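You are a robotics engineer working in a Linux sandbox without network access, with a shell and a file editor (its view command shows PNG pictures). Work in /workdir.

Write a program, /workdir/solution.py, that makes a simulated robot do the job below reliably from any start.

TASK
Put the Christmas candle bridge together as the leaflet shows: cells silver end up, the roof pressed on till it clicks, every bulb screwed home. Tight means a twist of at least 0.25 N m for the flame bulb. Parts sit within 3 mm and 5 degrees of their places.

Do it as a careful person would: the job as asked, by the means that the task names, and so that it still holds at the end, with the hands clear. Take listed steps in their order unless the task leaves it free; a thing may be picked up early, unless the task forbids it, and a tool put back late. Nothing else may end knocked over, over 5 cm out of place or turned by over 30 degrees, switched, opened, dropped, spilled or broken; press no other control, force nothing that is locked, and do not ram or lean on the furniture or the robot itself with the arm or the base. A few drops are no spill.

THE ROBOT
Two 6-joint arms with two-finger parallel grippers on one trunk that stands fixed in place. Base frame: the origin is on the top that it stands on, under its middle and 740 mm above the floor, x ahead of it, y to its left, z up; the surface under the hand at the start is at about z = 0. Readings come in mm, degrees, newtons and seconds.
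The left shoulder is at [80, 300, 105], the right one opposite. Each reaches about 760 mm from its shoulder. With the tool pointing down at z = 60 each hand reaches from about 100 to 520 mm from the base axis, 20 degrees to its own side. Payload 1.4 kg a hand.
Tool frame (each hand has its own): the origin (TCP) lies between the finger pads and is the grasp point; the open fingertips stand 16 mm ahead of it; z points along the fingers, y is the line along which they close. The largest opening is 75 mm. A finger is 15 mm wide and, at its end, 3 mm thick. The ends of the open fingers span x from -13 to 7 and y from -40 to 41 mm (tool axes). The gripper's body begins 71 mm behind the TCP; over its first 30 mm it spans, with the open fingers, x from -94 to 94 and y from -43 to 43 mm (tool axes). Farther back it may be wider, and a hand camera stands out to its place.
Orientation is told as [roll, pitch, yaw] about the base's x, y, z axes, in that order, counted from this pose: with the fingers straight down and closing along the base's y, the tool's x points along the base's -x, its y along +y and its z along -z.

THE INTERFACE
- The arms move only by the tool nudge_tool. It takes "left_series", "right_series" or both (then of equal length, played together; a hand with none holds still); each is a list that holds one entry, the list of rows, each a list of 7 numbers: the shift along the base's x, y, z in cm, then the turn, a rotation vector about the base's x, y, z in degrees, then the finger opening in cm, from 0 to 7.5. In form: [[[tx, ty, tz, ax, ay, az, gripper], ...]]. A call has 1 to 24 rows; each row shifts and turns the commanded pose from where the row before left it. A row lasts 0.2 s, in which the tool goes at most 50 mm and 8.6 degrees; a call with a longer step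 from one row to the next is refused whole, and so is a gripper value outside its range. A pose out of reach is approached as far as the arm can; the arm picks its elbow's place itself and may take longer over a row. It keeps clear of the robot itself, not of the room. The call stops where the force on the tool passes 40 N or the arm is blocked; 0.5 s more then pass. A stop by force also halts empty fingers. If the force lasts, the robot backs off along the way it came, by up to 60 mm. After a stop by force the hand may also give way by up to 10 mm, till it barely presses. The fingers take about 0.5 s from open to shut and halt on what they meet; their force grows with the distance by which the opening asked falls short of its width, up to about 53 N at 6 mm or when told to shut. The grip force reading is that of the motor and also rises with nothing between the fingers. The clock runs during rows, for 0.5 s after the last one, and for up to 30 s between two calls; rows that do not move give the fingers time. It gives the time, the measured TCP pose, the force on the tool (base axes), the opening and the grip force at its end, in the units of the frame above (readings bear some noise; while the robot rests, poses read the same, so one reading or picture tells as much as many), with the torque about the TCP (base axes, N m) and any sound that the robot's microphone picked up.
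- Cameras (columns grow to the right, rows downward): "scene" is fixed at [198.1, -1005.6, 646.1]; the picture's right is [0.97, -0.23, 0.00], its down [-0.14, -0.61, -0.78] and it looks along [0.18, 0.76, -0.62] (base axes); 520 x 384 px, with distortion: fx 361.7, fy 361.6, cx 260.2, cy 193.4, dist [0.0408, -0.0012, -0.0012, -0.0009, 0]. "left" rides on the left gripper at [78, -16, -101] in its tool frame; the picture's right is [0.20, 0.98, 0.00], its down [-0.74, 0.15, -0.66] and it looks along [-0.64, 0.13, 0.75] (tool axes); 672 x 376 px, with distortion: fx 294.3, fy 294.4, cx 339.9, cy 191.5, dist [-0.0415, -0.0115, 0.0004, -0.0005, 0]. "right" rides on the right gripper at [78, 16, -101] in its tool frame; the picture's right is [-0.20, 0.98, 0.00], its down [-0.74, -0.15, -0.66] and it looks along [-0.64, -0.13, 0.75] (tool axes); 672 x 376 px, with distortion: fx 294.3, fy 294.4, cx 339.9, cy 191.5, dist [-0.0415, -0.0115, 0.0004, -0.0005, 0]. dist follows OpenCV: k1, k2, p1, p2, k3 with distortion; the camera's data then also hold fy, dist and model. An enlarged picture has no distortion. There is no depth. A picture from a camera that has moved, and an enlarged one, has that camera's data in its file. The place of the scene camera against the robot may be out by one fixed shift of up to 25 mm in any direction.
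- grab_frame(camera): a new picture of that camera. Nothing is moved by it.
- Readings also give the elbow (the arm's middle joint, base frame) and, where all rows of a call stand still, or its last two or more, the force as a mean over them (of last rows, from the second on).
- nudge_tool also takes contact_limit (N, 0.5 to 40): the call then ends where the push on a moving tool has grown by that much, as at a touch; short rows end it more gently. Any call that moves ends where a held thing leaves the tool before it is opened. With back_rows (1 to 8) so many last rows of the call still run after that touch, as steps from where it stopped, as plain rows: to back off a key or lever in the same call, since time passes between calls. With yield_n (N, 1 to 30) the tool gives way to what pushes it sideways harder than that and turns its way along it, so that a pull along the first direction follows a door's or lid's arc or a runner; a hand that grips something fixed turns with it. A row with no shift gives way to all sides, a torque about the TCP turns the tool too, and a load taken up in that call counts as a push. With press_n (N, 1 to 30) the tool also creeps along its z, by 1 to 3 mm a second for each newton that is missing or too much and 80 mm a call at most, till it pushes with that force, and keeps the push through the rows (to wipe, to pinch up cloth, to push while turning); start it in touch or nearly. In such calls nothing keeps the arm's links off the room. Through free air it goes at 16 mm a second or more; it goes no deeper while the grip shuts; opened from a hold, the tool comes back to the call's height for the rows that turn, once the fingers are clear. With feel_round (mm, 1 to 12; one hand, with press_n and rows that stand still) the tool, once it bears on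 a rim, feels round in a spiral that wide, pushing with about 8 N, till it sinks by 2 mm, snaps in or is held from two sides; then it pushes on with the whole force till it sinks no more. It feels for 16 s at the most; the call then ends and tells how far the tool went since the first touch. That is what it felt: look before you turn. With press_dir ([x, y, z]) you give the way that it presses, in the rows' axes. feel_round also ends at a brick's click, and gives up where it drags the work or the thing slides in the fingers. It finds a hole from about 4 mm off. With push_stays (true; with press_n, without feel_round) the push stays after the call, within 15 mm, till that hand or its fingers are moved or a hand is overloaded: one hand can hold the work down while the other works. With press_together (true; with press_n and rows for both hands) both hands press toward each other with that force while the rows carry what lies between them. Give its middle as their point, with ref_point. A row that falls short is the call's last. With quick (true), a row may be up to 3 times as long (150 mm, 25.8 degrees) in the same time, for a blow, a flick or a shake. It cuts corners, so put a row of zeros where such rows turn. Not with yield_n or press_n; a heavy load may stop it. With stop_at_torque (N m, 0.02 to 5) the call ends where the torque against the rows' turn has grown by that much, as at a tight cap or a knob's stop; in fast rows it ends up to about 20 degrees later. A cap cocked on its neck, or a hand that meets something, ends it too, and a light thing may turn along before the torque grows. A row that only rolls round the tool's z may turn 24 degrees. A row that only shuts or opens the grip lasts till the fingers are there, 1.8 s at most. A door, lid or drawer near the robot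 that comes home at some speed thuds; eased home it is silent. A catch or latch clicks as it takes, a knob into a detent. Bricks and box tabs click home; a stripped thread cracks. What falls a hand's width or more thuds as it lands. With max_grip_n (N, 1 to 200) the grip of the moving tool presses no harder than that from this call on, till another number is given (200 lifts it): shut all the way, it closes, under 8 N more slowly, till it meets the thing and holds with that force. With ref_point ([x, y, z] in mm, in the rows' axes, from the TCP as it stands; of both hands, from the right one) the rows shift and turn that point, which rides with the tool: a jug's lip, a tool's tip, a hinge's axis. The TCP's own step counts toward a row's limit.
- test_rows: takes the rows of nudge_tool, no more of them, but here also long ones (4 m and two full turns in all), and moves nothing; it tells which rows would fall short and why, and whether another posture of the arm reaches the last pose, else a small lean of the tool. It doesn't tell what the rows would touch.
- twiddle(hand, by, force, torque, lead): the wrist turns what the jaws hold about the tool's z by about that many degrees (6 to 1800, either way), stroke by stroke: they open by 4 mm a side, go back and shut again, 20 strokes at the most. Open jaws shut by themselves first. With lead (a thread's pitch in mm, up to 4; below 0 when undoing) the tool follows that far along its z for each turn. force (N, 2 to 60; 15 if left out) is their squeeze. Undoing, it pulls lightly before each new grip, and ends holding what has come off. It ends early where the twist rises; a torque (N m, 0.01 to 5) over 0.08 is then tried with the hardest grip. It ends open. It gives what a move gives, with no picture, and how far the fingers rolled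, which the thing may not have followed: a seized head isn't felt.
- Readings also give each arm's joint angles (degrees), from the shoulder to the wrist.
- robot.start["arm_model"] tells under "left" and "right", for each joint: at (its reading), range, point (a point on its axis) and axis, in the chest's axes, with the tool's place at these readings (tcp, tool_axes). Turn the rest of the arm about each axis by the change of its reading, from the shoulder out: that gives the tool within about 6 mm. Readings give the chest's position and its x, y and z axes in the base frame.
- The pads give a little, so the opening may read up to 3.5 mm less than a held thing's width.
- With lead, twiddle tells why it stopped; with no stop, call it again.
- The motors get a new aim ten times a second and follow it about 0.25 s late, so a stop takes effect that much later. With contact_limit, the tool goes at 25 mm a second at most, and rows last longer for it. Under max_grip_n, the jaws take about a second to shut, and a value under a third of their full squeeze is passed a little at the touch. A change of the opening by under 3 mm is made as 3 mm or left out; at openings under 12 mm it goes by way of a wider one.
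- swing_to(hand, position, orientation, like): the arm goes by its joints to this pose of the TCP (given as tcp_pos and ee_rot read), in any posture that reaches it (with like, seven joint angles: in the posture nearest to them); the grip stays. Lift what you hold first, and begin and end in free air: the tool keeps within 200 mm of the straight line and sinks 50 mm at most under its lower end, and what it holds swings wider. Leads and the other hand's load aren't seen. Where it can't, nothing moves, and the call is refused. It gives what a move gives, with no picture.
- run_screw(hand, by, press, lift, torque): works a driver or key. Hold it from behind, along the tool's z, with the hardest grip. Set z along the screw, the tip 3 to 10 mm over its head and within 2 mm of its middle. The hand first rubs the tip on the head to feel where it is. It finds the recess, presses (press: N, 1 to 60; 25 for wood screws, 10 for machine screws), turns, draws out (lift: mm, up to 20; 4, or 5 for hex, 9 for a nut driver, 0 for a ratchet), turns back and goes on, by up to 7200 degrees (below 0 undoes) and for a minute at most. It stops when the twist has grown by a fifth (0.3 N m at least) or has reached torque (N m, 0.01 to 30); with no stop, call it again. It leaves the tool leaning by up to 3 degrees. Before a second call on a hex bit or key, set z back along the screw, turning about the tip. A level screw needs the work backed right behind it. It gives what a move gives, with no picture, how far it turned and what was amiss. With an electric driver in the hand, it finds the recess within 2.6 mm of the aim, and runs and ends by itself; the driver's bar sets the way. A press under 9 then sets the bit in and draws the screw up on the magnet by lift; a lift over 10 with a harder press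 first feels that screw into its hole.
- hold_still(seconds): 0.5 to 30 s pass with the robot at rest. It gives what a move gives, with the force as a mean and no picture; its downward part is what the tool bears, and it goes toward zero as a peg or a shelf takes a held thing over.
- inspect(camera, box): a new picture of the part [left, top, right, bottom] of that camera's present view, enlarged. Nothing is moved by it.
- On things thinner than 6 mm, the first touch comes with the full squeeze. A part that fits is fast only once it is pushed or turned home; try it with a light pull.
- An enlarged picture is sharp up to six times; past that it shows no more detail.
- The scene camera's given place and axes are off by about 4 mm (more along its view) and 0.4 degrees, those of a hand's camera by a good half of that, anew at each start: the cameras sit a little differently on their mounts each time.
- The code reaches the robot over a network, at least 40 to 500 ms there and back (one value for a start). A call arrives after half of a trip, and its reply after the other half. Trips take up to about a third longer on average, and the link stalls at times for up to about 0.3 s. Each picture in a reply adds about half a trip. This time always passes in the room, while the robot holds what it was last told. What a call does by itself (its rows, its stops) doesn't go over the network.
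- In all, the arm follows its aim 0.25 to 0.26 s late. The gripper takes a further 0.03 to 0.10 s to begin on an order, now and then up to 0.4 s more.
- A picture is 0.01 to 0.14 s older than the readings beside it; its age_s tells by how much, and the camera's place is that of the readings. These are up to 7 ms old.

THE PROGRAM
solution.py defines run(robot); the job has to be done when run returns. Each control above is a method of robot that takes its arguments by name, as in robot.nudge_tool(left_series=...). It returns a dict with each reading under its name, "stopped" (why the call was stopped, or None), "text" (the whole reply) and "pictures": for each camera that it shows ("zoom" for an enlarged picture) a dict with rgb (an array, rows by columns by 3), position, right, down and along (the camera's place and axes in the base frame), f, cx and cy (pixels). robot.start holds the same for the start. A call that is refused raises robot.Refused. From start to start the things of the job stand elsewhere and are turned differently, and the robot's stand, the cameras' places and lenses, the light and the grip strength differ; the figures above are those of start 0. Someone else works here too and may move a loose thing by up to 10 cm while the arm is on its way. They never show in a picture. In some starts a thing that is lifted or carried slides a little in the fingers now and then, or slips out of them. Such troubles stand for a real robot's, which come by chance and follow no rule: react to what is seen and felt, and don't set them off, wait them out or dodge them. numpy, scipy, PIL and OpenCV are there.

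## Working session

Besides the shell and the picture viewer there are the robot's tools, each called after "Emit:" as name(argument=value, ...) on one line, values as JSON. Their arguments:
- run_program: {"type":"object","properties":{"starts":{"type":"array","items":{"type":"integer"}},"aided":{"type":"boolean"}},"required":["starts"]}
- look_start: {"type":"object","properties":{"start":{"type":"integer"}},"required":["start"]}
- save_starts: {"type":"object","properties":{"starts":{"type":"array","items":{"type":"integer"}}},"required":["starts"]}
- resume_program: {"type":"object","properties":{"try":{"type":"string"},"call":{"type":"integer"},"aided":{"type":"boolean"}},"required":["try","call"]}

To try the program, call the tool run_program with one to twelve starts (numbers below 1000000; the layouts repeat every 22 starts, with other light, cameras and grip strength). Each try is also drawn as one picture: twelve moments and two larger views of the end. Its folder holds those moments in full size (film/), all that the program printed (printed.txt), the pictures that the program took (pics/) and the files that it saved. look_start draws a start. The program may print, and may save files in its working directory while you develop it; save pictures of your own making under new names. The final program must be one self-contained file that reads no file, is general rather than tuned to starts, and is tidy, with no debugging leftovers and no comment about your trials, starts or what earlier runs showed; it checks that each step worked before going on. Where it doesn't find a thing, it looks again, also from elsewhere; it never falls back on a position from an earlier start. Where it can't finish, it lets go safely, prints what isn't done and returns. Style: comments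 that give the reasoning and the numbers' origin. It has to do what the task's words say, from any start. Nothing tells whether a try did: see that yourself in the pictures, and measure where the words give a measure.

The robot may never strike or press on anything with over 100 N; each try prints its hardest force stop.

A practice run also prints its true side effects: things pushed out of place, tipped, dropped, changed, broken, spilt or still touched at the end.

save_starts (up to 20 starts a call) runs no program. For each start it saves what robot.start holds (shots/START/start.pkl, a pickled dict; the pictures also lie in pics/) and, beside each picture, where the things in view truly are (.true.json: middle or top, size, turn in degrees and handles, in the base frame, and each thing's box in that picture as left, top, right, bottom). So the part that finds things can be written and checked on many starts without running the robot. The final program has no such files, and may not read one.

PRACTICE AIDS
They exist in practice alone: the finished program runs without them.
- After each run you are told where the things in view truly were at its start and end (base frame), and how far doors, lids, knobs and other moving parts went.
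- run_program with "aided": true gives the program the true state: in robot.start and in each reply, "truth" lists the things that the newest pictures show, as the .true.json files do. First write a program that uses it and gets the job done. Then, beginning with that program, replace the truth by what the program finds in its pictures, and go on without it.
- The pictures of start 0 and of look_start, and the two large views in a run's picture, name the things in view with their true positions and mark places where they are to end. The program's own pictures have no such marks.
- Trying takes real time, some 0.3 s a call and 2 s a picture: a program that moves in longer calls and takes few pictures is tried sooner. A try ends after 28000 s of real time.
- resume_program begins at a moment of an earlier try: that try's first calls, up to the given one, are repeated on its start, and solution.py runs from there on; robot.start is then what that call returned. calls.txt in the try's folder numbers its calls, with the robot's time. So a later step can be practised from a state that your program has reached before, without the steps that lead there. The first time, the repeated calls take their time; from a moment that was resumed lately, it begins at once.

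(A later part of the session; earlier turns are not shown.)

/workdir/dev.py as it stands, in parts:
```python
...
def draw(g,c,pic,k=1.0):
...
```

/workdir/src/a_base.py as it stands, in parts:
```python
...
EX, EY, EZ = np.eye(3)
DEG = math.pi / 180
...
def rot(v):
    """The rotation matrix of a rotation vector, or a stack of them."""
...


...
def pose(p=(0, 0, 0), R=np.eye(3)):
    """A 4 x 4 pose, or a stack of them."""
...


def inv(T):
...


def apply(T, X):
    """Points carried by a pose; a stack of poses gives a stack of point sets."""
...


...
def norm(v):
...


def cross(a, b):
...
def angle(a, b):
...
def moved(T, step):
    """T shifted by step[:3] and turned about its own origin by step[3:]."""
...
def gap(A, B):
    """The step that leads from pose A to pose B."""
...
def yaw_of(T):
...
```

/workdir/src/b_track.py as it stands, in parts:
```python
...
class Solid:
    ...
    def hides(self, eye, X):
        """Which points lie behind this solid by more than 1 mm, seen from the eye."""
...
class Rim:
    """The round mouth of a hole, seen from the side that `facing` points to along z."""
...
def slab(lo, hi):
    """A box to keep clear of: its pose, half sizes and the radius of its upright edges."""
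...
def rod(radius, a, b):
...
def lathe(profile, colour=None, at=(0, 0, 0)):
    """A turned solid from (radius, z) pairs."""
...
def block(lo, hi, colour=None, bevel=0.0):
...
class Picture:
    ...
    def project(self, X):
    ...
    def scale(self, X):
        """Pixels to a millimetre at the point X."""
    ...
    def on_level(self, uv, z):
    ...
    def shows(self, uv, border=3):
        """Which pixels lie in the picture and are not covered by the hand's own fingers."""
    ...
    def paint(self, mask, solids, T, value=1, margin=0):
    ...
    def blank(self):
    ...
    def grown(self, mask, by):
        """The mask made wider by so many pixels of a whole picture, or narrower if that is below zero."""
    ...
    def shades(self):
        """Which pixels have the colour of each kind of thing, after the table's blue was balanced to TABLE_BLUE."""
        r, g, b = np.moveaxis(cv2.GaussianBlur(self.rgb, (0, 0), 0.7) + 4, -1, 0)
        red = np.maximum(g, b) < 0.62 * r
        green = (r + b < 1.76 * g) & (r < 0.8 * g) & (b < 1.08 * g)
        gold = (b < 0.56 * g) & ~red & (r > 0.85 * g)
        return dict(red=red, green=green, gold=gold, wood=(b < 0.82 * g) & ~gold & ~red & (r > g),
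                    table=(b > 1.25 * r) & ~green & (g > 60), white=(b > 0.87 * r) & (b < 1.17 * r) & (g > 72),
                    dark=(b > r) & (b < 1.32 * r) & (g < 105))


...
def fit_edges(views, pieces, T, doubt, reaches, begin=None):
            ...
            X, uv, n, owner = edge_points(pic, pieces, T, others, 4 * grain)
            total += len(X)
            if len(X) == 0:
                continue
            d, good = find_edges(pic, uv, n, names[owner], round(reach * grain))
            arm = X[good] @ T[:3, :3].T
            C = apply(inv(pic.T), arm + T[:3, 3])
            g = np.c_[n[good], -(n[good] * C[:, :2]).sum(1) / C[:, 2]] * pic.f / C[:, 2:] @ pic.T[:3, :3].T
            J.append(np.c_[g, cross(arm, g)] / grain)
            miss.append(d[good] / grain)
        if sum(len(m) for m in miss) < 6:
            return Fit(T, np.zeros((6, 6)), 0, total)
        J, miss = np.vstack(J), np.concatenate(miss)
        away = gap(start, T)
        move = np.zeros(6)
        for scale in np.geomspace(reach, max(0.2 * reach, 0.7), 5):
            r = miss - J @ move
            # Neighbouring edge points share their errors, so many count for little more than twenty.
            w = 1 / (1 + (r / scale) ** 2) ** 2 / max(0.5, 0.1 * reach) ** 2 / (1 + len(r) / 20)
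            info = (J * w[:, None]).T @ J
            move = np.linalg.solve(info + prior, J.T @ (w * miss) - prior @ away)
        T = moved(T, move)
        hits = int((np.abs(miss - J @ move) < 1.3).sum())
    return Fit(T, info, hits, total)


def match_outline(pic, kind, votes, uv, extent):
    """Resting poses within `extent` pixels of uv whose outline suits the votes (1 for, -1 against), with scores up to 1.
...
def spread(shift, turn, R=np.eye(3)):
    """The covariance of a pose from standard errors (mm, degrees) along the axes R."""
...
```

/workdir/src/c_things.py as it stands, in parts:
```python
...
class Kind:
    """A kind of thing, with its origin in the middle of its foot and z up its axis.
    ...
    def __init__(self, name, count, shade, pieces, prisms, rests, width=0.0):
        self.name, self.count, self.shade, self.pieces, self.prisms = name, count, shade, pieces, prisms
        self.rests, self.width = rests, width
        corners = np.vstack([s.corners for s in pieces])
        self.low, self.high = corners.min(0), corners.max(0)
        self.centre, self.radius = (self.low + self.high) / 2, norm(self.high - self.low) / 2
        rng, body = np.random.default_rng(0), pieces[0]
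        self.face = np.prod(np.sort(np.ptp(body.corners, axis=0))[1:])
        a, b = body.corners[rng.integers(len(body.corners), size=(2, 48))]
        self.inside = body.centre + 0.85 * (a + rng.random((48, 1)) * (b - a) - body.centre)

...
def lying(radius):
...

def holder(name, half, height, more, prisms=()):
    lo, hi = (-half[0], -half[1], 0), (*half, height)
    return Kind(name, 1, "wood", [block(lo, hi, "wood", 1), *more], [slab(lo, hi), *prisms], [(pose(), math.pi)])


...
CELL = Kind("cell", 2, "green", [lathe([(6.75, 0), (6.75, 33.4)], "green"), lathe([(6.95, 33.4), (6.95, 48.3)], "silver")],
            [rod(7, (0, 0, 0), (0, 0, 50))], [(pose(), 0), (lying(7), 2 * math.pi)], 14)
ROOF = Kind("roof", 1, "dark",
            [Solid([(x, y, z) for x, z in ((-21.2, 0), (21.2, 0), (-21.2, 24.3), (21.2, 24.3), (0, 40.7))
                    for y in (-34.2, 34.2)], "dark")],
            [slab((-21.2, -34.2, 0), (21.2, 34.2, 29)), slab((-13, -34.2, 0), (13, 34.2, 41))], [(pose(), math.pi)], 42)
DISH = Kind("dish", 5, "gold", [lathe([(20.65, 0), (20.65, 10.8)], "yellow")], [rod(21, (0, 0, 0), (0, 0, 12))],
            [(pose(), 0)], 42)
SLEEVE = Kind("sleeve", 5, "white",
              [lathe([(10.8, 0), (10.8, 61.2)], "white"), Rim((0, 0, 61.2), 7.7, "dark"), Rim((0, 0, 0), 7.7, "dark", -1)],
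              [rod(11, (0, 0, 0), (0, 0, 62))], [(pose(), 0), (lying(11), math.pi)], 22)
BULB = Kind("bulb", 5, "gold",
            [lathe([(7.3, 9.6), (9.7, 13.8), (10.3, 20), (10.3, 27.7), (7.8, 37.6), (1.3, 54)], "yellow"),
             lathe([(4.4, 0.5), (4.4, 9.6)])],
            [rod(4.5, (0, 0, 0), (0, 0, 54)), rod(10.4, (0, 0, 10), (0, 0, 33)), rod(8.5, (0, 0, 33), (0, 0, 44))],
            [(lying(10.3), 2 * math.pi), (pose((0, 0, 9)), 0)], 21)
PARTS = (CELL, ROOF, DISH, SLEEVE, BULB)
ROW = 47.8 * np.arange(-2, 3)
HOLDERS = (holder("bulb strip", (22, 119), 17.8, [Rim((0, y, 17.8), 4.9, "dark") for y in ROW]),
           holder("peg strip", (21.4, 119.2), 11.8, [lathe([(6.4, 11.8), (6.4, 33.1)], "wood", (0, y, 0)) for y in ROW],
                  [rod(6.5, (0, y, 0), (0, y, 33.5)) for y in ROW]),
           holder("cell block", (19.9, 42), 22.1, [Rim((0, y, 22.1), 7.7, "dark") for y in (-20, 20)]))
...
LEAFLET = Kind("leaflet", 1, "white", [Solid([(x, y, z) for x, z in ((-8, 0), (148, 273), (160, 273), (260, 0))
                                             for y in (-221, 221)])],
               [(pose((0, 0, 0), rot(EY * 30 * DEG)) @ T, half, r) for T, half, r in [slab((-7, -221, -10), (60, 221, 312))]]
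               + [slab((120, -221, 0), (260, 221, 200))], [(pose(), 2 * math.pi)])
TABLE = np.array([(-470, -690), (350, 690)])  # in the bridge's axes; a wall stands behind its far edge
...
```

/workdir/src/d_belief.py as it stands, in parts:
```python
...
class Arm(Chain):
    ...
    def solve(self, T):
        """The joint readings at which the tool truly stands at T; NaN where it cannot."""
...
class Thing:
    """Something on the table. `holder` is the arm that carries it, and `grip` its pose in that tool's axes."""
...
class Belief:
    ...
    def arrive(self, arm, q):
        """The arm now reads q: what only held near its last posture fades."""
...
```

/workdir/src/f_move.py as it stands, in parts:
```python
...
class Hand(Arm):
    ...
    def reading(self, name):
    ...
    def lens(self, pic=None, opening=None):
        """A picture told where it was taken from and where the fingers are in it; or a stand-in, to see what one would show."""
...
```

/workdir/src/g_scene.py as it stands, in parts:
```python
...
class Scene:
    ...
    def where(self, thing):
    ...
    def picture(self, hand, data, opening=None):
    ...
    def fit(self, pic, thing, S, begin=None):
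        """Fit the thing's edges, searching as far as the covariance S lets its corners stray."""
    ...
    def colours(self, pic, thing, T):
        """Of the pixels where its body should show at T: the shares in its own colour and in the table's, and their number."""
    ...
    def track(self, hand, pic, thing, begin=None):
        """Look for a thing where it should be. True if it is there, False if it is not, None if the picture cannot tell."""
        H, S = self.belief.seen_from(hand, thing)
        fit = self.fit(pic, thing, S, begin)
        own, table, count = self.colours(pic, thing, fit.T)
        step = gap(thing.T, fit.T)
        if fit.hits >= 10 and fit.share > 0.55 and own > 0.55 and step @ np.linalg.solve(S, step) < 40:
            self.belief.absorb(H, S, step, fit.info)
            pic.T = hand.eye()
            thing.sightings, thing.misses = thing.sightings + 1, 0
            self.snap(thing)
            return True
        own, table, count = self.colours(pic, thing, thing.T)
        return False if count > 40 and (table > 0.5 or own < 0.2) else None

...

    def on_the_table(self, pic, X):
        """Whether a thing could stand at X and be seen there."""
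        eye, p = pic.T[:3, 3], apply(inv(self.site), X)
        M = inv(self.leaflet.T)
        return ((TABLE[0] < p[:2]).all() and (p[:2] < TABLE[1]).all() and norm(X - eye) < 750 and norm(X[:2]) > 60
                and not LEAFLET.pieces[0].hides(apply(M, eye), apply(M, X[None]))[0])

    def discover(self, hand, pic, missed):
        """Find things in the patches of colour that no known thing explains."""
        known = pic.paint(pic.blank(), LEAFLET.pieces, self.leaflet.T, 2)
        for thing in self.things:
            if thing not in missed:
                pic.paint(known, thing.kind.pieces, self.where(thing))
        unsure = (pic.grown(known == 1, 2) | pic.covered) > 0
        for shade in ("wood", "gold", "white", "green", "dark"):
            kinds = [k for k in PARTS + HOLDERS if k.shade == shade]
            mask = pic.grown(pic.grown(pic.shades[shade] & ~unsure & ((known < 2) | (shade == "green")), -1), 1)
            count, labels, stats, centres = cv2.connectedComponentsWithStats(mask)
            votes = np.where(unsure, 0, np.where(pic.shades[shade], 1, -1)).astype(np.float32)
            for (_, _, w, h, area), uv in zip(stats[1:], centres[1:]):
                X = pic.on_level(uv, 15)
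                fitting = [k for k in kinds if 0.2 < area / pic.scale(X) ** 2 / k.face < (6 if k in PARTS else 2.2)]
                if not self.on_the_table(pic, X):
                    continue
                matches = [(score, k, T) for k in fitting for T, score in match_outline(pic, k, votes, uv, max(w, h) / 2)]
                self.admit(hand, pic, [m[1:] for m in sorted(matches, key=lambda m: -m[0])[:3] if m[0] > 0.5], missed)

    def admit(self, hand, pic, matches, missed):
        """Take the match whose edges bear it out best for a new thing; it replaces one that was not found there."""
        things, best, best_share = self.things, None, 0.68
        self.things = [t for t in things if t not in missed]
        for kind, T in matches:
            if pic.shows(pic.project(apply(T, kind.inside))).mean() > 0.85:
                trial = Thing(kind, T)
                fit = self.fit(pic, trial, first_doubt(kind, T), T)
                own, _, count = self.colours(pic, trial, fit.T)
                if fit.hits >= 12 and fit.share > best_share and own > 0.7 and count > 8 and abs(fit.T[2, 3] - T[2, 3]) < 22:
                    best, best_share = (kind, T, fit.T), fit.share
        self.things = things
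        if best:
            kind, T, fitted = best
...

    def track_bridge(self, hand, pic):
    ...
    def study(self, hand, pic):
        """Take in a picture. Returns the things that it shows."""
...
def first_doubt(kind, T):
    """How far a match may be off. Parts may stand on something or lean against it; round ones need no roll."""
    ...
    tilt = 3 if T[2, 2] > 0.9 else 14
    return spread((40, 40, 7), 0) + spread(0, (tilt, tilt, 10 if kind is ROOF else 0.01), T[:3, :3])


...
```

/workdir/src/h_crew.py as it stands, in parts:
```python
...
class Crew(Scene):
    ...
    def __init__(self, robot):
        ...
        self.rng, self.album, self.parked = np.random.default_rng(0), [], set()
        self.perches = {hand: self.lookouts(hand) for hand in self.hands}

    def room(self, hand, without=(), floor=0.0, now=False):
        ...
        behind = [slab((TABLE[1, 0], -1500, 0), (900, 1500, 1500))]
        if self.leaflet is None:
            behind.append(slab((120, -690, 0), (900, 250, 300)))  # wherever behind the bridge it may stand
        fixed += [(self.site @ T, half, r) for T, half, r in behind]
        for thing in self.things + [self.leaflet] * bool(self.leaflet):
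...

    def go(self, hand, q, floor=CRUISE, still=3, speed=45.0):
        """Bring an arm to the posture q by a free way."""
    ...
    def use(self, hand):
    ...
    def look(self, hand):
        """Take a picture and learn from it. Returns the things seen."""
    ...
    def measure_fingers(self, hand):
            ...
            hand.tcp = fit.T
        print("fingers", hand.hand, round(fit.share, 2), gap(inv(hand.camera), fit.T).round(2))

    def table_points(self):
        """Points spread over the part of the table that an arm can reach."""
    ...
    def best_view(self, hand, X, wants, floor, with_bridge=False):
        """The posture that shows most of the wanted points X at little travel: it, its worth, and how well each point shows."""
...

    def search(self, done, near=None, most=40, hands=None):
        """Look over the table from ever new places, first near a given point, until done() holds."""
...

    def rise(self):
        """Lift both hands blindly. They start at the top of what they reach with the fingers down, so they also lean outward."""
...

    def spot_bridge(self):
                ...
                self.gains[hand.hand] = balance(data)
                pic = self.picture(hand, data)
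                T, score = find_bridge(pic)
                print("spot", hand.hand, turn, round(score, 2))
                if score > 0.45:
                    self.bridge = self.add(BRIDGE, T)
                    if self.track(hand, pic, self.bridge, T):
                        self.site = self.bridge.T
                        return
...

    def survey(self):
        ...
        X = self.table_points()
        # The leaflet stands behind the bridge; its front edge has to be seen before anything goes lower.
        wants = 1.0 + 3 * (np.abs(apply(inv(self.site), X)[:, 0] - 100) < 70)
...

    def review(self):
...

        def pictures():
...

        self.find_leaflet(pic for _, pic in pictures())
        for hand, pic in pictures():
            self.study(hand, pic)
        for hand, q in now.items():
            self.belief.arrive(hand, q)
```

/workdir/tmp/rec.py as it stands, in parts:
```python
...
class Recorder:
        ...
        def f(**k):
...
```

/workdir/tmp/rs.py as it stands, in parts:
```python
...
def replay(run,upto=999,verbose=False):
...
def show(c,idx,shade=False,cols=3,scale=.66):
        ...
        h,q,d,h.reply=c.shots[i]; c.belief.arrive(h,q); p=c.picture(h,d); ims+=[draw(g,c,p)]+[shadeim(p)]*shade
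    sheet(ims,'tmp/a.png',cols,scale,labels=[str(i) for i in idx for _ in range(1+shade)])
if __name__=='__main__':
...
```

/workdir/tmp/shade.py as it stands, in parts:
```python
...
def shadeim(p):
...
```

Emit:
run_program(starts=[1,20,10,4], aided=true)

```text
start 1: the program ran to its end; ended at 345 s after 139 calls; force stops 0; side effects: none; picture: runs/014_start1/film.png
truly, at the start (base frame, mm): drip dish middle [255.0, 120.0, 6.0], turned -81.0 degrees; candle sleeve middle [361.0, -95.0, 22.0], turned -130.0 degrees; drip dish middle [131.0, 151.0, 6.0], turned -84.0 degrees; candle sleeve middle [359.0, 220.0, 31.0], turned -7.0 degrees; drip dish middle [579.0, -99.0, 6.0], turned 53.0 degrees; candle sleeve middle [315.0, 115.0, 31.0], turned -70.0 degrees; drip dish middle [556.0, -3.0, 6.0], turned -81.0 degrees; candle sleeve middle [259.0, 19.0, 31.0], turned 122.0 degrees; drip dish middle [187.0, 81.0, 6.0], turned -23.0 degrees; candle sleeve middle [244.0, 106.0, 43.0], turned 8.0 degrees; green cell middle [197.0, -235.0, 25.0], turned 117.0 degrees; green cell middle [167.0, -486.0, 30.0], turned -96.0 degrees; flame bulb middle [433.0, -703.0, 10.0], turned -25.0 degrees; flame bulb middle [390.0, -809.0, 10.0], turned 150.0 degrees; flame bulb middle [426.0, -615.0, 10.0], turned -91.0 degrees; flame bulb middle [236.0, -715.0, 10.0], turned 36.0 degrees
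truly, at the end (base frame, mm): drip dish middle [255.0, 120.0, 6.0], turned -81.0 degrees; candle sleeve middle [361.0, -95.0, 22.0], turned -130.0 degrees; drip dish middle [131.0, 151.0, 6.0], turned -84.0 degrees; candle sleeve middle [359.0, 220.0, 31.0], turned -7.0 degrees; drip dish middle [579.0, -99.0, 6.0], turned 53.0 degrees; candle sleeve middle [315.0, 115.0, 31.0], turned -70.0 degrees; drip dish middle [556.0, -3.0, 6.0], turned -81.0 degrees; candle sleeve middle [259.0, 19.0, 31.0], turned 122.0 degrees; drip dish middle [187.0, 81.0, 6.0], turned -23.0 degrees; candle sleeve middle [244.0, 106.0, 43.0], turned 8.0 degrees; green cell middle [197.0, -235.0, 25.0], turned 117.0 degrees; green cell middle [167.0, -486.0, 30.0], turned -96.0 degrees; flame bulb middle [433.0, -703.0, 10.0], turned -25.0 degrees; flame bulb middle [390.0, -809.0, 10.0], turned 150.0 degrees; flame bulb middle [426.0, -615.0, 10.0], turned -91.0 degrees; flame bulb middle [236.0, -715.0, 10.0], turned 36.0 degrees
spot right 22 0.38
spot right 45 0.2
spot right 0 0.2
spot left 22 0.0
spot left 45 0.54
fingers right 0.94 [-0.32  1.34  0.7  -0.   -0.01  0.01]
fingers left 0.97 [ 0.16  2.48 -1.95 -0.   -0.    0.01]
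cpu 11 pics 59 14 leaflet 732 [  88. -240.] 0
{'cell': [12], 'roof': [14], 'dish': [17, 14, 5, 5, 3], 'sleeve': [19, 14, 15, 13, 14], 'bulb': [12, 11, 12, 11, 10], 'bulb strip': [20], 'peg strip': [21], 'cell block': [18]}

start 20: the program ran to its end; ended at 134 s after 76 calls; force stops 0; side effects: none; picture: runs/014_start20/film.png
truly, at the start (base frame, mm): drip dish middle [135.0, 219.0, 6.0], turned 105.0 degrees; candle sleeve middle [13.0, -134.0, 31.0], turned -47.0 degrees; drip dish middle [208.0, -275.0, 6.0], turned -172.0 degrees; drip dish middle [138.0, -125.0, 6.0], turned -125.0 degrees; candle sleeve middle [15.0, 105.0, 31.0], turned 41.0 degrees; drip dish middle [311.0, 178.0, 6.0], turned -83.0 degrees; candle sleeve middle [107.0, -42.0, 31.0], turned 69.0 degrees; drip dish middle [320.0, -300.0, 6.0], turned 130.0 degrees; candle sleeve middle [105.0, -189.0, 31.0], turned 59.0 degrees; green cell middle [163.0, -347.0, 25.0], turned 126.0 degrees; green cell middle [386.0, -492.0, 25.0], turned 109.0 degrees; flame bulb middle [700.0, -601.0, 10.0], turned -162.0 degrees; flame bulb middle [538.0, -408.0, 10.0], turned 147.0 degrees; flame bulb middle [355.0, -339.0, 10.0], turned -61.0 degrees; flame bulb middle [725.0, -402.0, 10.0], turned 152.0 degrees; flame bulb middle [638.0, -363.0, 10.0], turned 134.0 degrees
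truly, at the end (base frame, mm): drip dish middle [135.0, 219.0, 6.0], turned 105.0 degrees; candle sleeve middle [13.0, -134.0, 31.0], turned -47.0 degrees; drip dish middle [208.0, -275.0, 6.0], turned -172.0 degrees; candle sleeve middle [-45.0, 62.0, 31.0], turned -18.0 degrees; drip dish middle [138.0, -125.0, 6.0], turned -125.0 degrees; candle sleeve middle [15.0, 105.0, 31.0], turned 41.0 degrees; drip dish middle [311.0, 178.0, 6.0], turned -83.0 degrees; candle sleeve middle [107.0, -42.0, 31.0], turned 69.0 degrees; drip dish middle [320.0, -300.0, 6.0], turned 130.0 degrees; candle sleeve middle [105.0, -189.0, 31.0], turned 59.0 degrees; green cell middle [163.0, -347.0, 25.0], turned 126.0 degrees; green cell middle [386.0, -492.0, 25.0], turned 109.0 degrees; flame bulb middle [700.0, -601.0, 10.0], turned -162.0 degrees; flame bulb middle [538.0, -408.0, 10.0], turned 147.0 degrees; flame bulb middle [355.0, -339.0, 10.0], turned -61.0 degrees; flame bulb middle [725.0, -402.0, 10.0], turned 152.0 degrees
spot right 22 0.51
fingers right 0.94 [ 1.39  1.95  0.08 -0.01  0.    0.01]
fingers left 0.9 [-2.91  1.39  2.97 -0.   -0.    0.01]
cpu 7 pics 31 14 leaflet 781 [ 112. -312.] 2
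{'cell': [6, 7], 'roof': [4], 'dish': [8, 15, 10, 6, 4], 'sleeve': [11, 10, 11, 14, 3], 'bulb': [7, 7, 11, 9, 5], 'bulb strip': [4], 'peg strip': [17], 'cell block': [6, 11]}

start 10: the program ran to its end; ended at 318 s after 139 calls; force stops 0; side effects: none; picture: runs/014_start10/film.png
truly, at the start (base frame, mm): drip dish middle [461.0, 279.0, 6.0], turned 3.0 degrees; candle sleeve middle [274.0, 538.0, 31.0], turned -128.0 degrees; drip dish middle [193.0, 572.0, 6.0], turned 5.0 degrees; candle sleeve middle [367.0, 256.0, 23.0], turned -36.0 degrees; candle sleeve middle [212.0, 423.0, 31.0], turned 172.0 degrees; drip dish middle [258.0, 295.0, 6.0], turned -4.0 degrees; candle sleeve middle [255.0, 110.0, 19.0], turned 79.0 degrees; drip dish middle [223.0, 106.0, 6.0], turned -118.0 degrees; candle sleeve middle [433.0, 494.0, 31.0], turned 43.0 degrees; green cell middle [258.0, -19.0, 25.0], turned -100.0 degrees; green cell middle [201.0, -309.0, 25.0], turned -72.0 degrees; flame bulb middle [277.0, -376.0, 10.0], turned -21.0 degrees; flame bulb middle [365.0, -486.0, 10.0], turned 177.0 degrees; flame bulb middle [319.0, -410.0, 10.0], turned 30.0 degrees; flame bulb middle [441.0, -462.0, 10.0], turned -81.0 degrees; flame bulb middle [466.0, -389.0, 10.0], turned 8.0 degrees
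truly, at the end (base frame, mm): drip dish middle [461.0, 279.0, 6.0], turned 3.0 degrees; candle sleeve middle [274.0, 538.0, 31.0], turned -128.0 degrees; drip dish middle [193.0, 572.0, 6.0], turned 5.0 degrees; candle sleeve middle [367.0, 256.0, 23.0], turned -36.0 degrees; candle sleeve middle [212.0, 423.0, 31.0], turned 172.0 degrees; drip dish middle [258.0, 295.0, 6.0], turned -4.0 degrees; candle sleeve middle [255.0, 110.0, 19.0], turned 79.0 degrees; drip dish middle [223.0, 106.0, 6.0], turned -118.0 degrees; candle sleeve middle [433.0, 494.0, 31.0], turned 43.0 degrees; green cell middle [258.0, -19.0, 25.0], turned -100.0 degrees; green cell middle [201.0, -309.0, 25.0], turned -72.0 degrees; flame bulb middle [277.0, -376.0, 10.0], turned -21.0 degrees; flame bulb middle [365.0, -486.0, 10.0], turned 177.0 degrees; flame bulb middle [319.0, -410.0, 10.0], turned 30.0 degrees; flame bulb middle [441.0, -462.0, 10.0], turned -81.0 degrees; flame bulb middle [466.0, -389.0, 10.0], turned 8.0 degrees
spot right 22 0.48
fingers right 0.93 [-0.68 -0.89  3.59  0.    0.   -0.  ]
fingers left 0.93 [ 1.92  2.59  1.53 -0.01  0.01  0.  ]
cpu 10 pics 55 14 leaflet 742 [ 106. -276.] 2
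{'cell': [13, 5], 'roof': [3, 4], 'dish': [11, 4, 1, 5, 1], 'sleeve': [6, 16, 7, 9, 9, 1], 'bulb': [12, 16, 15, 15, 11], 'bulb strip': [16], 'peg strip': [15], 'cell block': [18]}

start 4: the program ran to its end; ended at 280 s after 137 calls; force stops 0; side effects: none; picture: runs/014_start4/film.png
truly, at the start (base frame, mm): drip dish middle [298.0, 95.0, 6.0], turned -79.0 degrees; candle sleeve middle [85.0, 86.0, 18.0], turned 48.0 degrees; drip dish middle [116.0, 73.0, 6.0], turned -66.0 degrees; candle sleeve middle [269.0, -77.0, 31.0], turned 164.0 degrees; drip dish middle [532.0, 161.0, 6.0], turned -167.0 degrees; candle sleeve middle [303.0, 25.0, 31.0], turned 104.0 degrees; drip dish middle [250.0, -255.0, 6.0], turned -18.0 degrees; candle sleeve middle [211.0, 85.0, 31.0], turned 180.0 degrees; drip dish middle [195.0, -135.0, 6.0], turned 73.0 degrees; candle sleeve middle [192.0, 9.0, 31.0], turned 84.0 degrees; green cell middle [194.0, -290.0, 25.0], turned 64.0 degrees; green cell middle [292.0, -593.0, 25.0], turned -108.0 degrees; flame bulb middle [463.0, -661.0, 10.0], turned 12.0 degrees; flame bulb middle [482.0, -471.0, 10.0], turned -117.0 degrees; flame bulb middle [178.0, -604.0, 10.0], turned 79.0 degrees; flame bulb middle [347.0, -538.0, 10.0], turned -114.0 degrees
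truly, at the end (base frame, mm): drip dish middle [298.0, 95.0, 6.0], turned -79.0 degrees; candle sleeve middle [85.0, 86.0, 18.0], turned 48.0 degrees; drip dish middle [116.0, 73.0, 6.0], turned -66.0 degrees; candle sleeve middle [269.0, -77.0, 31.0], turned 164.0 degrees; drip dish middle [532.0, 161.0, 6.0], turned -167.0 degrees; candle sleeve middle [303.0, 25.0, 31.0], turned 104.0 degrees; drip dish middle [250.0, -255.0, 6.0], turned -18.0 degrees; candle sleeve middle [211.0, 85.0, 31.0], turned 180.0 degrees; drip dish middle [195.0, -135.0, 6.0], turned 73.0 degrees; candle sleeve middle [192.0, 9.0, 31.0], turned 84.0 degrees; green cell middle [194.0, -290.0, 25.0], turned 64.0 degrees; green cell middle [292.0, -593.0, 25.0], turned -108.0 degrees; flame bulb middle [463.0, -661.0, 10.0], turned 12.0 degrees; flame bulb middle [482.0, -471.0, 10.0], turned -117.0 degrees; flame bulb middle [178.0, -604.0, 10.0], turned 79.0 degrees; flame bulb middle [347.0, -538.0, 10.0], turned -114.0 degrees
spot right 22 0.42
spot right 45 0.23
spot right 0 0.23
spot left 22 0.0
spot left 45 0.61
fingers right 0.97 [-2.65  1.78 -3.56 -0.   -0.   -0.  ]
fingers left 0.88 [ 0.02  0.3   3.09 -0.   -0.01  0.01]
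cpu 11 pics 58 14 leaflet 765 [ 130. -306.] -2
{'cell': [10, 6], 'roof': [8], 'dish': [14, 15, 17, 4, 3], 'sleeve': [20, 16, 16, 16, 13], 'bulb': [9, 9, 14, 7, 3], 'bulb strip': [12], 'peg strip': [25], 'cell block': [15]}
```

```bash
cd /workdir; cat >> tmp/rs.py <<'E'
def crops(c,X,n=6,size=60,shade=True):
    X=np.array(X,float); L=[]
    for i,(h,q,d,r) in enumerate(c.shots):
        h.reply=r; c.belief.arrive(h,q); p=h.lens(); uv=p.project(X)
        if p.shows(uv,25) and apply(inv(p.T),X)[2]>0: L.append((norm(X-p.T[:3,3]),i))
    ims=[]
    for dist,i in sorted(L)[:n]:
        h,q,d,h.reply=c.shots[i]; c.belief.arrive(h,q); p=c.picture(h,d); c.track_bridge(h,p); u,v=p.project(X); w=size*p.scale(X); k=100/w
        M=np.array([[k,0,100-k*u],[0,k,100-k*v]]); a=cv2.warpAffine(draw(g,c,p,3),M@np.diag([1/3,1/3,1]),(200,200)); cv2.putText(a,f'{i} d{dist:.0f}',(2,12),0,.4,(255,255,255))
        ims.append(np.vstack([a,cv2.warpAffine(shadeim(p),M,(200,200),flags=cv2.INTER_NEAREST)]) if shade else a)
    while len(ims)<n: ims.append(np.zeros((200*(1+shade),200,3),np.uint8))
    return np.hstack(ims)
def compare(c,D):
    names={'candle sleeve':SLEEVE,'drip dish':DISH,'flame bulb':BULB,'green cell':CELL,'cottage roof':ROOF}; P=[]
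    for (n,x),t in D['truth'].items():
        k=names[n]; m=sorted([(norm(apply(u.T,k.centre)-x),u) for u in c.things if u.kind is k],key=lambda a:a[0])
        if m and m[0][0]<35: P.append((np.array(x),apply(m[0][1].T,k.centre),m[0][1],t))
        else: print('  MISSING',n,x,t['tilt'])
    A=np.array([p[0] for p in P]); B=np.array([p[1] for p in P]); R=Rotation.align_vectors((A-A.mean(0))*(1,1,0),(B-B.mean(0))*(1,1,0))[0].as_matrix()
    R=rot(EZ*yaw_of(R)); E=(B-B.mean(0)*(1,1,0))@R.T+A.mean(0)*(1,1,0)-A
    print('  median err',np.median(np.linalg.norm(E,axis=1)).round(1),'unconfirmed',[(t.kind.name,t.sightings) for t in c.things if t.sightings<3],'extra',[(t.kind.name,t.sightings,t.T[:3,3].round()) for t in c.things if t.kind in PARTS and not any(t is p[2] for p in P)])
    for e,p in zip(E,P):
        tl=angle(p[2].T[:3,2],EZ)/DEG; dt=min(abs(tl-p[3]['tilt']),abs(180-tl-p[3]['tilt']))
        if norm(e)>3 or dt>4: print('  off',p[3]['name'],p[0],e,round(tl),p[3]['tilt'],p[2].sightings)
    return lambda x:R.T@(np.array(x)-A.mean(0)*(1,1,0))+B.mean(0)*(1,1,0)
E
cat > tmp/t2.py <<'E'
from rs import *
c,D=replay('014_start1'); f=compare(c,D); a=crops(c,f((167,-486,30)))
c,D=replay('014_start10'); f=compare(c,D); b=crops(c,f((235,108,10)))
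cv2.imwrite('tmp/a.png',np.vstack([a,b,crops(c,f((258,295,6)),shade=False)]))
for r in('014_start4','014_start20'): c,D=replay(r); compare(c,D)
E
./py tmp/t2.py | grep -v fingers
```

```text
  MISSING green cell (167.0, -486.0, 30.0) 0
  median err 0.8 unconfirmed [] extra [('roof', 13, array([ 308., -572.,    0.])), ('bulb', 10, array([ 275., -671.,   10.]))]
  median err 0.8 unconfirmed [('roof', 2), ('dish', 1), ('dish', 1), ('sleeve', 1)] extra [('roof', 2, array([ 72., 364.,  -2.])), ('roof', 4, array([157., -95.,  -0.])), ('sleeve', 1, array([ 134., -109.,   14.]))]
  off drip dish [193. 572.   6.] [ -3.16   4.91 -11.45] 2 0 1
  off candle sleeve [367. 256.  23.] [  1.07  -1.4  -10.4 ] 95 67 6
  off drip dish [223. 106.   6.] [ -0.46  -2.17 -10.8 ] 1 0 1
  median err 0.7 unconfirmed [('dish', 1)] extra [('bulb', 7, array([ 345., -732.,   10.])), ('roof', 8, array([ 213., -716.,    0.]))]
  median err 1.3 unconfirmed [('dish', 2), ('sleeve', 2)] extra [('roof', 4, array([ 572., -596.,    0.]))]
  off drip dish [ 320. -300.    6.] [ 1.58 -0.35 -0.81] 5 0 9
```

View /workdir/tmp/a.png

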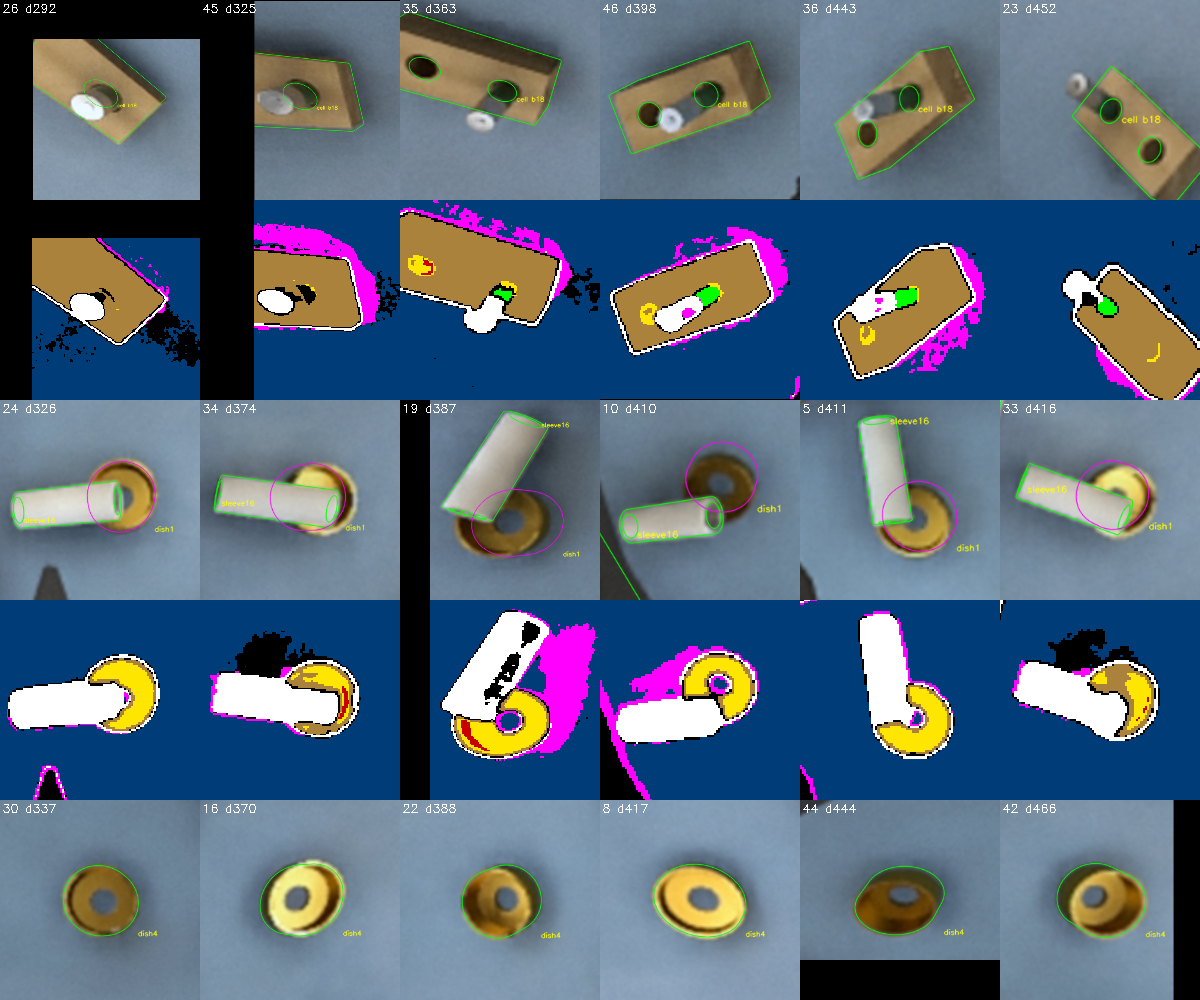

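```bash
cd /workdir; python3 - <<'E'
s=open('/workdir/src/b_track.py').read()
s=s.replace("J.append(np.c_[g, cross(arm, g)] / grain)","J.append(np.c_[g / grain, cross(arm, g) / grain, np.ones(len(g))])")
s=s.replace('''        move = np.zeros(6)
        for scale''','''        move = np.zeros(7)
        for scale''')
s=s.replace('''            info = (J * w[:, None]).T @ J
            move = np.linalg.solve(info + prior, J.T @ (w * miss) - prior @ away)
        T = moved(T, move)
''','''            # The seventh unknown lets blur move all edges in or out by half a unit, which is then not taken for depth.
            full = (J * w[:, None]).T @ J + np.diag([0] * 6 + [1 / 0.5 ** 2])
            move = np.linalg.solve(full + np.pad(prior, (0, 1)), J.T @ (w * miss) - np.r_[prior @ away, 0])
        info = full[:6, :6] - np.outer(full[:6, 6], full[6, :6]) / full[6, 6]
        T = moved(T, move[:6])
''')
s=s.replace('''        return dict(red=red, green=green, gold=gold, wood=(b < 0.82 * g) & ~gold & ~red & (r > g),''','''        wood = (b < 0.82 * g) & ~gold & ~red & (r > g)
        return dict(red=red, green=green, gold=gold, wood=wood, warm=gold | wood | (red & (b < 0.6 * g)),''')
open('/workdir/src/b_track.py','w').write(s)

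s=open('/workdir/src/c_things.py').read()
s=s.replace('''def holder(name, half, height, more, prisms=()):
    lo, hi = (-half[0], -half[1], 0), (*half, height)
    return Kind(name, 1, "wood", [block(lo, hi, "wood", 1), *more], [slab(lo, hi), *prisms], [(pose(), math.pi)])''',
'''def holder(name, half, height, seats, more, prisms=()):
    lo, hi = (-half[0], -half[1], 0), (*half, height)
    kind = Kind(name, 1, "wood", [block(lo, hi, "wood", 1), *more], [slab(lo, hi), *prisms], [(pose(), math.pi)])
    kind.seats = seats
    return kind''')
a=s.index('HOLDERS = ('); b=s.index('# The leaflet stands')
s=s[:a]+'''HOLDERS = (holder("bulb strip", (22, 119), 17.8, [(BULB, (0, y, 9)) for y in ROW], [Rim((0, y, 17.8), 4.9, "dark") for y in ROW]),
           holder("peg strip", (21.4, 119), 11.8, [(SLEEVE, (0, y, 12)) for y in ROW],
                  [lathe([(6.4, 11.8), (6.4, 33.1)], "wood", (0, y, 0)) for y in ROW], [rod(6.5, (0, y, 0), (0, y, 33.5)) for y in ROW]),
           holder("cell block", (19.9, 42), 22.1, [(CELL, (0, y, 5)) for y in (-20, 20)],
                  [Rim((0, y, 22.1), 7.7, "dark") for y in (-20, 20)]))

'''+s[b:]
s=s.replace("self.rests, self.width = rests, width","self.rests, self.width, self.seats = rests, width, ()")
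s=s.replace('DISH = Kind("dish", 5, "gold"','DISH = Kind("dish", 5, "warm"').replace('BULB = Kind("bulb", 5, "gold"','BULB = Kind("bulb", 5, "warm"')
s=s.replace('[(lying(10.3), 2 * math.pi), (pose((0, 0, 9)), 0)], 21)','[(lying(10.3), 2 * math.pi)], 21)')
open('/workdir/src/c_things.py','w').write(s)

s=open('/workdir/src/g_scene.py').read()
a=s.index('    def on_the_table'); b=s.index('    def admit')
s=s[:a]+'''    def on_the_table(self, pic, X):
        """Whether a thing could stand at X and be seen there."""
        eye, p, M = pic.T[:3, 3], apply(inv(self.site), X), inv(self.leaflet.T)
        return ((TABLE[0] < p[:2]).all() and (p[:2] < TABLE[1]).all() and norm(X - eye) < 750 and norm(X[:2]) > 60
                and not any((np.abs(X - hand.base[:3, 3])[:2] < (42, 108)).all() for hand in self.hands)
                and not LEAFLET.pieces[0].hides(apply(M, eye), apply(M, X[None]))[0])

    def explained(self, pic, missed=(), colours=None):
        """The pixels on known things, or on their pieces of these colours."""
        mask = pic.blank()
        for thing in self.things:
            if thing not in missed:
                pic.paint(mask, [s for s in thing.kind.pieces if not colours or s.colour in colours], self.where(thing))
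        return pic.grown(mask, 2) > 0

    def discover(self, hand, pic, missed):
        """Find things in the holders' seats, and in the patches of colour that no known thing explains."""
        for thing in [t for t in self.things if t.kind.seats and t not in missed]:
            for kind, at in thing.kind.seats:
                T = thing.T @ pose(at)
                if (not any(norm(self.where(t)[:3, 3] - T[:3, 3]) < 15 for t in self.things if t.kind is kind and t not in missed)
                        and self.colours(pic, Thing(kind, T), T)[0] > 0.5):
                    self.admit(hand, pic, [(kind, T)], missed)
        paper = pic.paint(pic.blank(), LEAFLET.pieces, self.leaflet.T) > 0
        for shade, kinds, alike in (("wood", HOLDERS, ("wood", "yellow")), ("white", [SLEEVE], ("white", "silver")),
                                    ("gold", [DISH, BULB], ("yellow",)), ("warm", [DISH, BULB], ("wood", "yellow")),
                                    ("green", [CELL], ("green",)), ("dark", [ROOF], None)):
            patches = pic.shades[shade] & ~self.explained(pic, missed, alike) & (pic.covered == 0)
            votes = np.where(patches, 1, np.where(self.explained(pic, missed) | (pic.covered > 0), -0.2, -1)).astype(np.float32)
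            _, _, stats, centres = cv2.connectedComponentsWithStats(pic.grown(pic.grown(patches & ~(paper & (shade != "green")), -1), 1))
            for (_, _, w, h, area), uv in zip(stats[1:], centres[1:]):
                X = pic.on_level(uv, 15)
                fitting = [k for k in kinds if 0.2 < area / pic.scale(X) ** 2 / k.face < (6 if k in PARTS else 2.2)]
                if fitting and self.on_the_table(pic, X):
                    matches = [(score, k, T) for k in fitting for T, score in match_outline(pic, k, votes, uv, max(w, h) / 2)]
                    self.admit(hand, pic, [m[1:] for m in sorted(matches, key=lambda m: -m[0])[:3] if m[0] > 0.45], missed)

'''+s[b:]
s=s.replace("if fit.hits >= 12 and fit.share > best_share and own > 0.7 and count > 8 and abs(fit.T[2, 3] - T[2, 3]) < 22:","if fit.hits >= 12 and fit.share > best_share and own > 0.62 and count > 8 and abs(fit.T[2, 3] - T[2, 3]) < 22:")
s=s.replace("fit.share > 0.55 and own > 0.55","fit.share > 0.55 and own > 0.5")
s=s.replace("return spread((40, 40, 7), 0)","return spread((40, 40, 7 if kind is SLEEVE else 4), 0)")
open('/workdir/src/g_scene.py','w').write(s)

s=open('/workdir/src/h_crew.py').read()
a=s.index('    def search'); b=s.index('    def rise')
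s=s[:a]+'''    def tick_off(self, pic):
        """Lower the wish to look again at the points of the table that this picture shows bare or explained."""
        uv = pic.project(self.grid)
        ok = pic.shows(uv, 10)
        u, v = np.round(uv[ok]).astype(int).T
        odd = pic.grown(pic.grown(~(pic.shades["table"] | self.explained(pic)), -1), 10)
        near = np.minimum((420 / np.linalg.norm(self.grid[ok] - pic.T[:3, 3], axis=1)) ** 2, 1)
        self.wants[ok] *= 1 - near * np.where(odd[v, u], 0.15, 0.85)

    def search(self, done, near=None, most=40):
        """Look over the table from ever new places, first round the point `near`, until done() holds."""
        if near is not None:
            self.wants = 0.02 + (np.linalg.norm(self.grid - near, axis=1) < 150)
        for _ in range(most):
            if done():
                break
            # A thing that was seen only once or twice counts for as much as a hand's breadth of unseen table.
            unsure = [apply(t.T, t.kind.centre) for t in self.things if t.sightings < 3]
            X, wants = np.vstack([self.grid, *unsure]), np.r_[self.wants, np.full(len(unsure), 12 * self.wants.max())]
            views = {hand: self.best_view(hand, X, wants, 130) for hand in self.hands}
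            hand = max(views, key=lambda h: views[h][1] * (0.5 if h in self.parked else 1))
            q, _, shown = views[hand]
            if q is not None:
                self.use(hand)
                self.go(hand, q, 110)
                self.look(hand)
                self.wants *= 1 - 0.3 * shown[:len(self.grid)]
        return done()

'''+s[b:]
s=s.replace('''        if self.leaflet is None:
            self.album.append((hand, hand.q, hand.reading("finger_gap"), data))
        return self.study(hand, self.picture(hand, data))''','''        pic = self.picture(hand, data)
        seen = self.study(hand, pic)
        if self.leaflet is None:
            self.album.append((hand, hand.q, hand.reading("finger_gap"), data))
        else:
            self.tick_off(pic)
        return seen''')
s=s.replace('''        for hand, pic in pictures():
            self.study(hand, pic)
''','''        self.grid = self.table_points()
        self.wants = np.ones(len(self.grid))
        for hand, pic in pictures():
            self.study(hand, pic)
            self.tick_off(pic)
''')
s=s.replace("        self.perches =","        self.grid = self.wants = None\n        self.perches =")
s=s.replace("if score > 0.45:","if score > 0.33:").replace('''                print("spot", hand.hand, turn, round(score, 2))\n''','').replace('''        print("fingers", hand.hand, round(fit.share, 2), gap(inv(hand.camera), fit.T).round(2))\n''','')
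open('/workdir/src/h_crew.py','w').write(s)
E
cat > tmp/t2.py <<'E'
from rs import *
for r in sys.argv[1:]: t=time.time(); c,D=replay(r); print(r,time.time()-t,{k.name:[t.sightings for t in c.things if t.kind is k] for k in PARTS+HOLDERS}); compare(c,D)
E
./py tmp/t2.py 014_start{1,10,4,20}
```

```text
014_start1 11.164421319961548 {'cell': [17], 'roof': [14], 'dish': [17, 16, 14, 15, 18], 'sleeve': [19, 14, 15, 14, 14], 'bulb': [10, 11, 12, 11, 11], 'bulb strip': [20], 'peg strip': [21], 'cell block': [19]}
  MISSING green cell (167.0, -486.0, 30.0) 0
  median err 0.8 unconfirmed [] extra [('roof', 14, array([ 311., -570.,    0.])), ('bulb', 11, array([ 279., -669.,   10.]))]
014_start10 9.70044207572937 {'cell': [14, 5], 'roof': [8], 'dish': [12, 15, 14, 14, 7], 'sleeve': [16, 7, 9, 9, 5], 'bulb': [12, 16, 15, 15, 12], 'bulb strip': [12], 'peg strip': [15], 'cell block': [18]}
  median err 1.0 unconfirmed [] extra [('roof', 8, array([157., -95.,  -0.]))]
014_start4 11.138112783432007 {'cell': [10, 5], 'roof': [8], 'dish': [18, 16, 17, 14, 18], 'sleeve': [20, 16, 16, 16, 14], 'bulb': [9, 14, 7, 5, 3], 'bulb strip': [11], 'peg strip': [25], 'cell block': [15]}
  median err 0.7 unconfirmed [] extra [('bulb', 7, array([ 347., -731.,   10.])), ('roof', 8, array([ 215., -715.,   -0.]))]
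014_start20 7.223544359207153 {'cell': [6, 7], 'roof': [4], 'dish': [11, 12, 11, 17, 12], 'sleeve': [11, 10, 11, 14, 8], 'bulb': [7, 7, 11, 7, 9], 'bulb strip': [9], 'peg strip': [17], 'cell block': [7, 11]}
  median err 1.0 unconfirmed [] extra [('roof', 4, array([ 566., -598.,    0.]))]
```

```bash
cd /workdir; cat > tmp/t3.py <<'E'
from rs import *
c,D=replay('014_start1'); b=[t for t in c.things if t.kind.name=='cell block'][0]
for i in (35,46,36,23,26,45):
    h,q,d,h.reply=c.shots[i]; c.belief.arrive(h,q); p=c.picture(h,d); c.track_bridge(h,p); c.track(h,p,b)
    for kind,at in b.kind.seats:
        T=b.T@pose(at); t=Thing(kind,T); f=c.fit(p,t,first_doubt(kind,T),T); print(i,np.array(c.colours(p,t,T)),f.hits,f.total,gap(T,f.T)[:3],np.array(c.colours(p,t,f.T)))
c,D=replay('014_start20'); print([(t.T[:3,3],yaw_of(t.T)) for t in c.things if t.kind in HOLDERS])
E
./py tmp/t3.py
```

```text
35 [  0.   0. 237.] 0 27 [-0.19 -1.75  0.34] [  0.   0. 243.]
35 [  0.2   0.  196. ] 16 23 [-0.15 -1.44 -0.48] [  0.21   0.   184.  ]
46 [  0.   0. 180.] 0 26 [0. 0. 0.] [  0.   0. 180.]
46 [  0.53   0.   172.  ] 22 25 [-0.31 -2.05  0.08] [  0.47   0.   178.  ]
36 [  0.   0. 128.] 0 23 [0. 0. 0.] [  0.   0. 128.]
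36 [  0.65   0.   124.  ] 20 23 [ 0.23 -1.89 -0.06] [  0.62   0.   122.  ]
23 [ 0.  0. 79.] 0 20 [0. 0. 0.] [ 0.  0. 79.]
23 [ 0.43  0.   72.  ] 13 21 [-1.06 -1.6   0.18] [ 0.48  0.   81.  ]
26 [ 0.  0. 57.] 0 0 [0. 0. 0.] [ 0.  0. 57.]
26 [  0.   0. 272.] 16 28 [-0.41 -1.58 -1.73] [  0.   0. 262.]
45 [0. 0. 0.] 0 0 [0. 0. 0.] [0. 0. 0.]
45 [  0.   0. 318.] 15 25 [ 0.06 -1.55 -0.93] [  0.   0. 312.]
[(array([ 659.32, -439.87,   -0.01]), 0.6953653571765748), (array([223.31, -28.6 ,  -0.01]), 0.8015487713128256), (array([ 446.02, -438.66,   -0.01]), 0.7888437312925567), (array([168.73,  27.41,   0.  ]), 0.78843965759953)]
```

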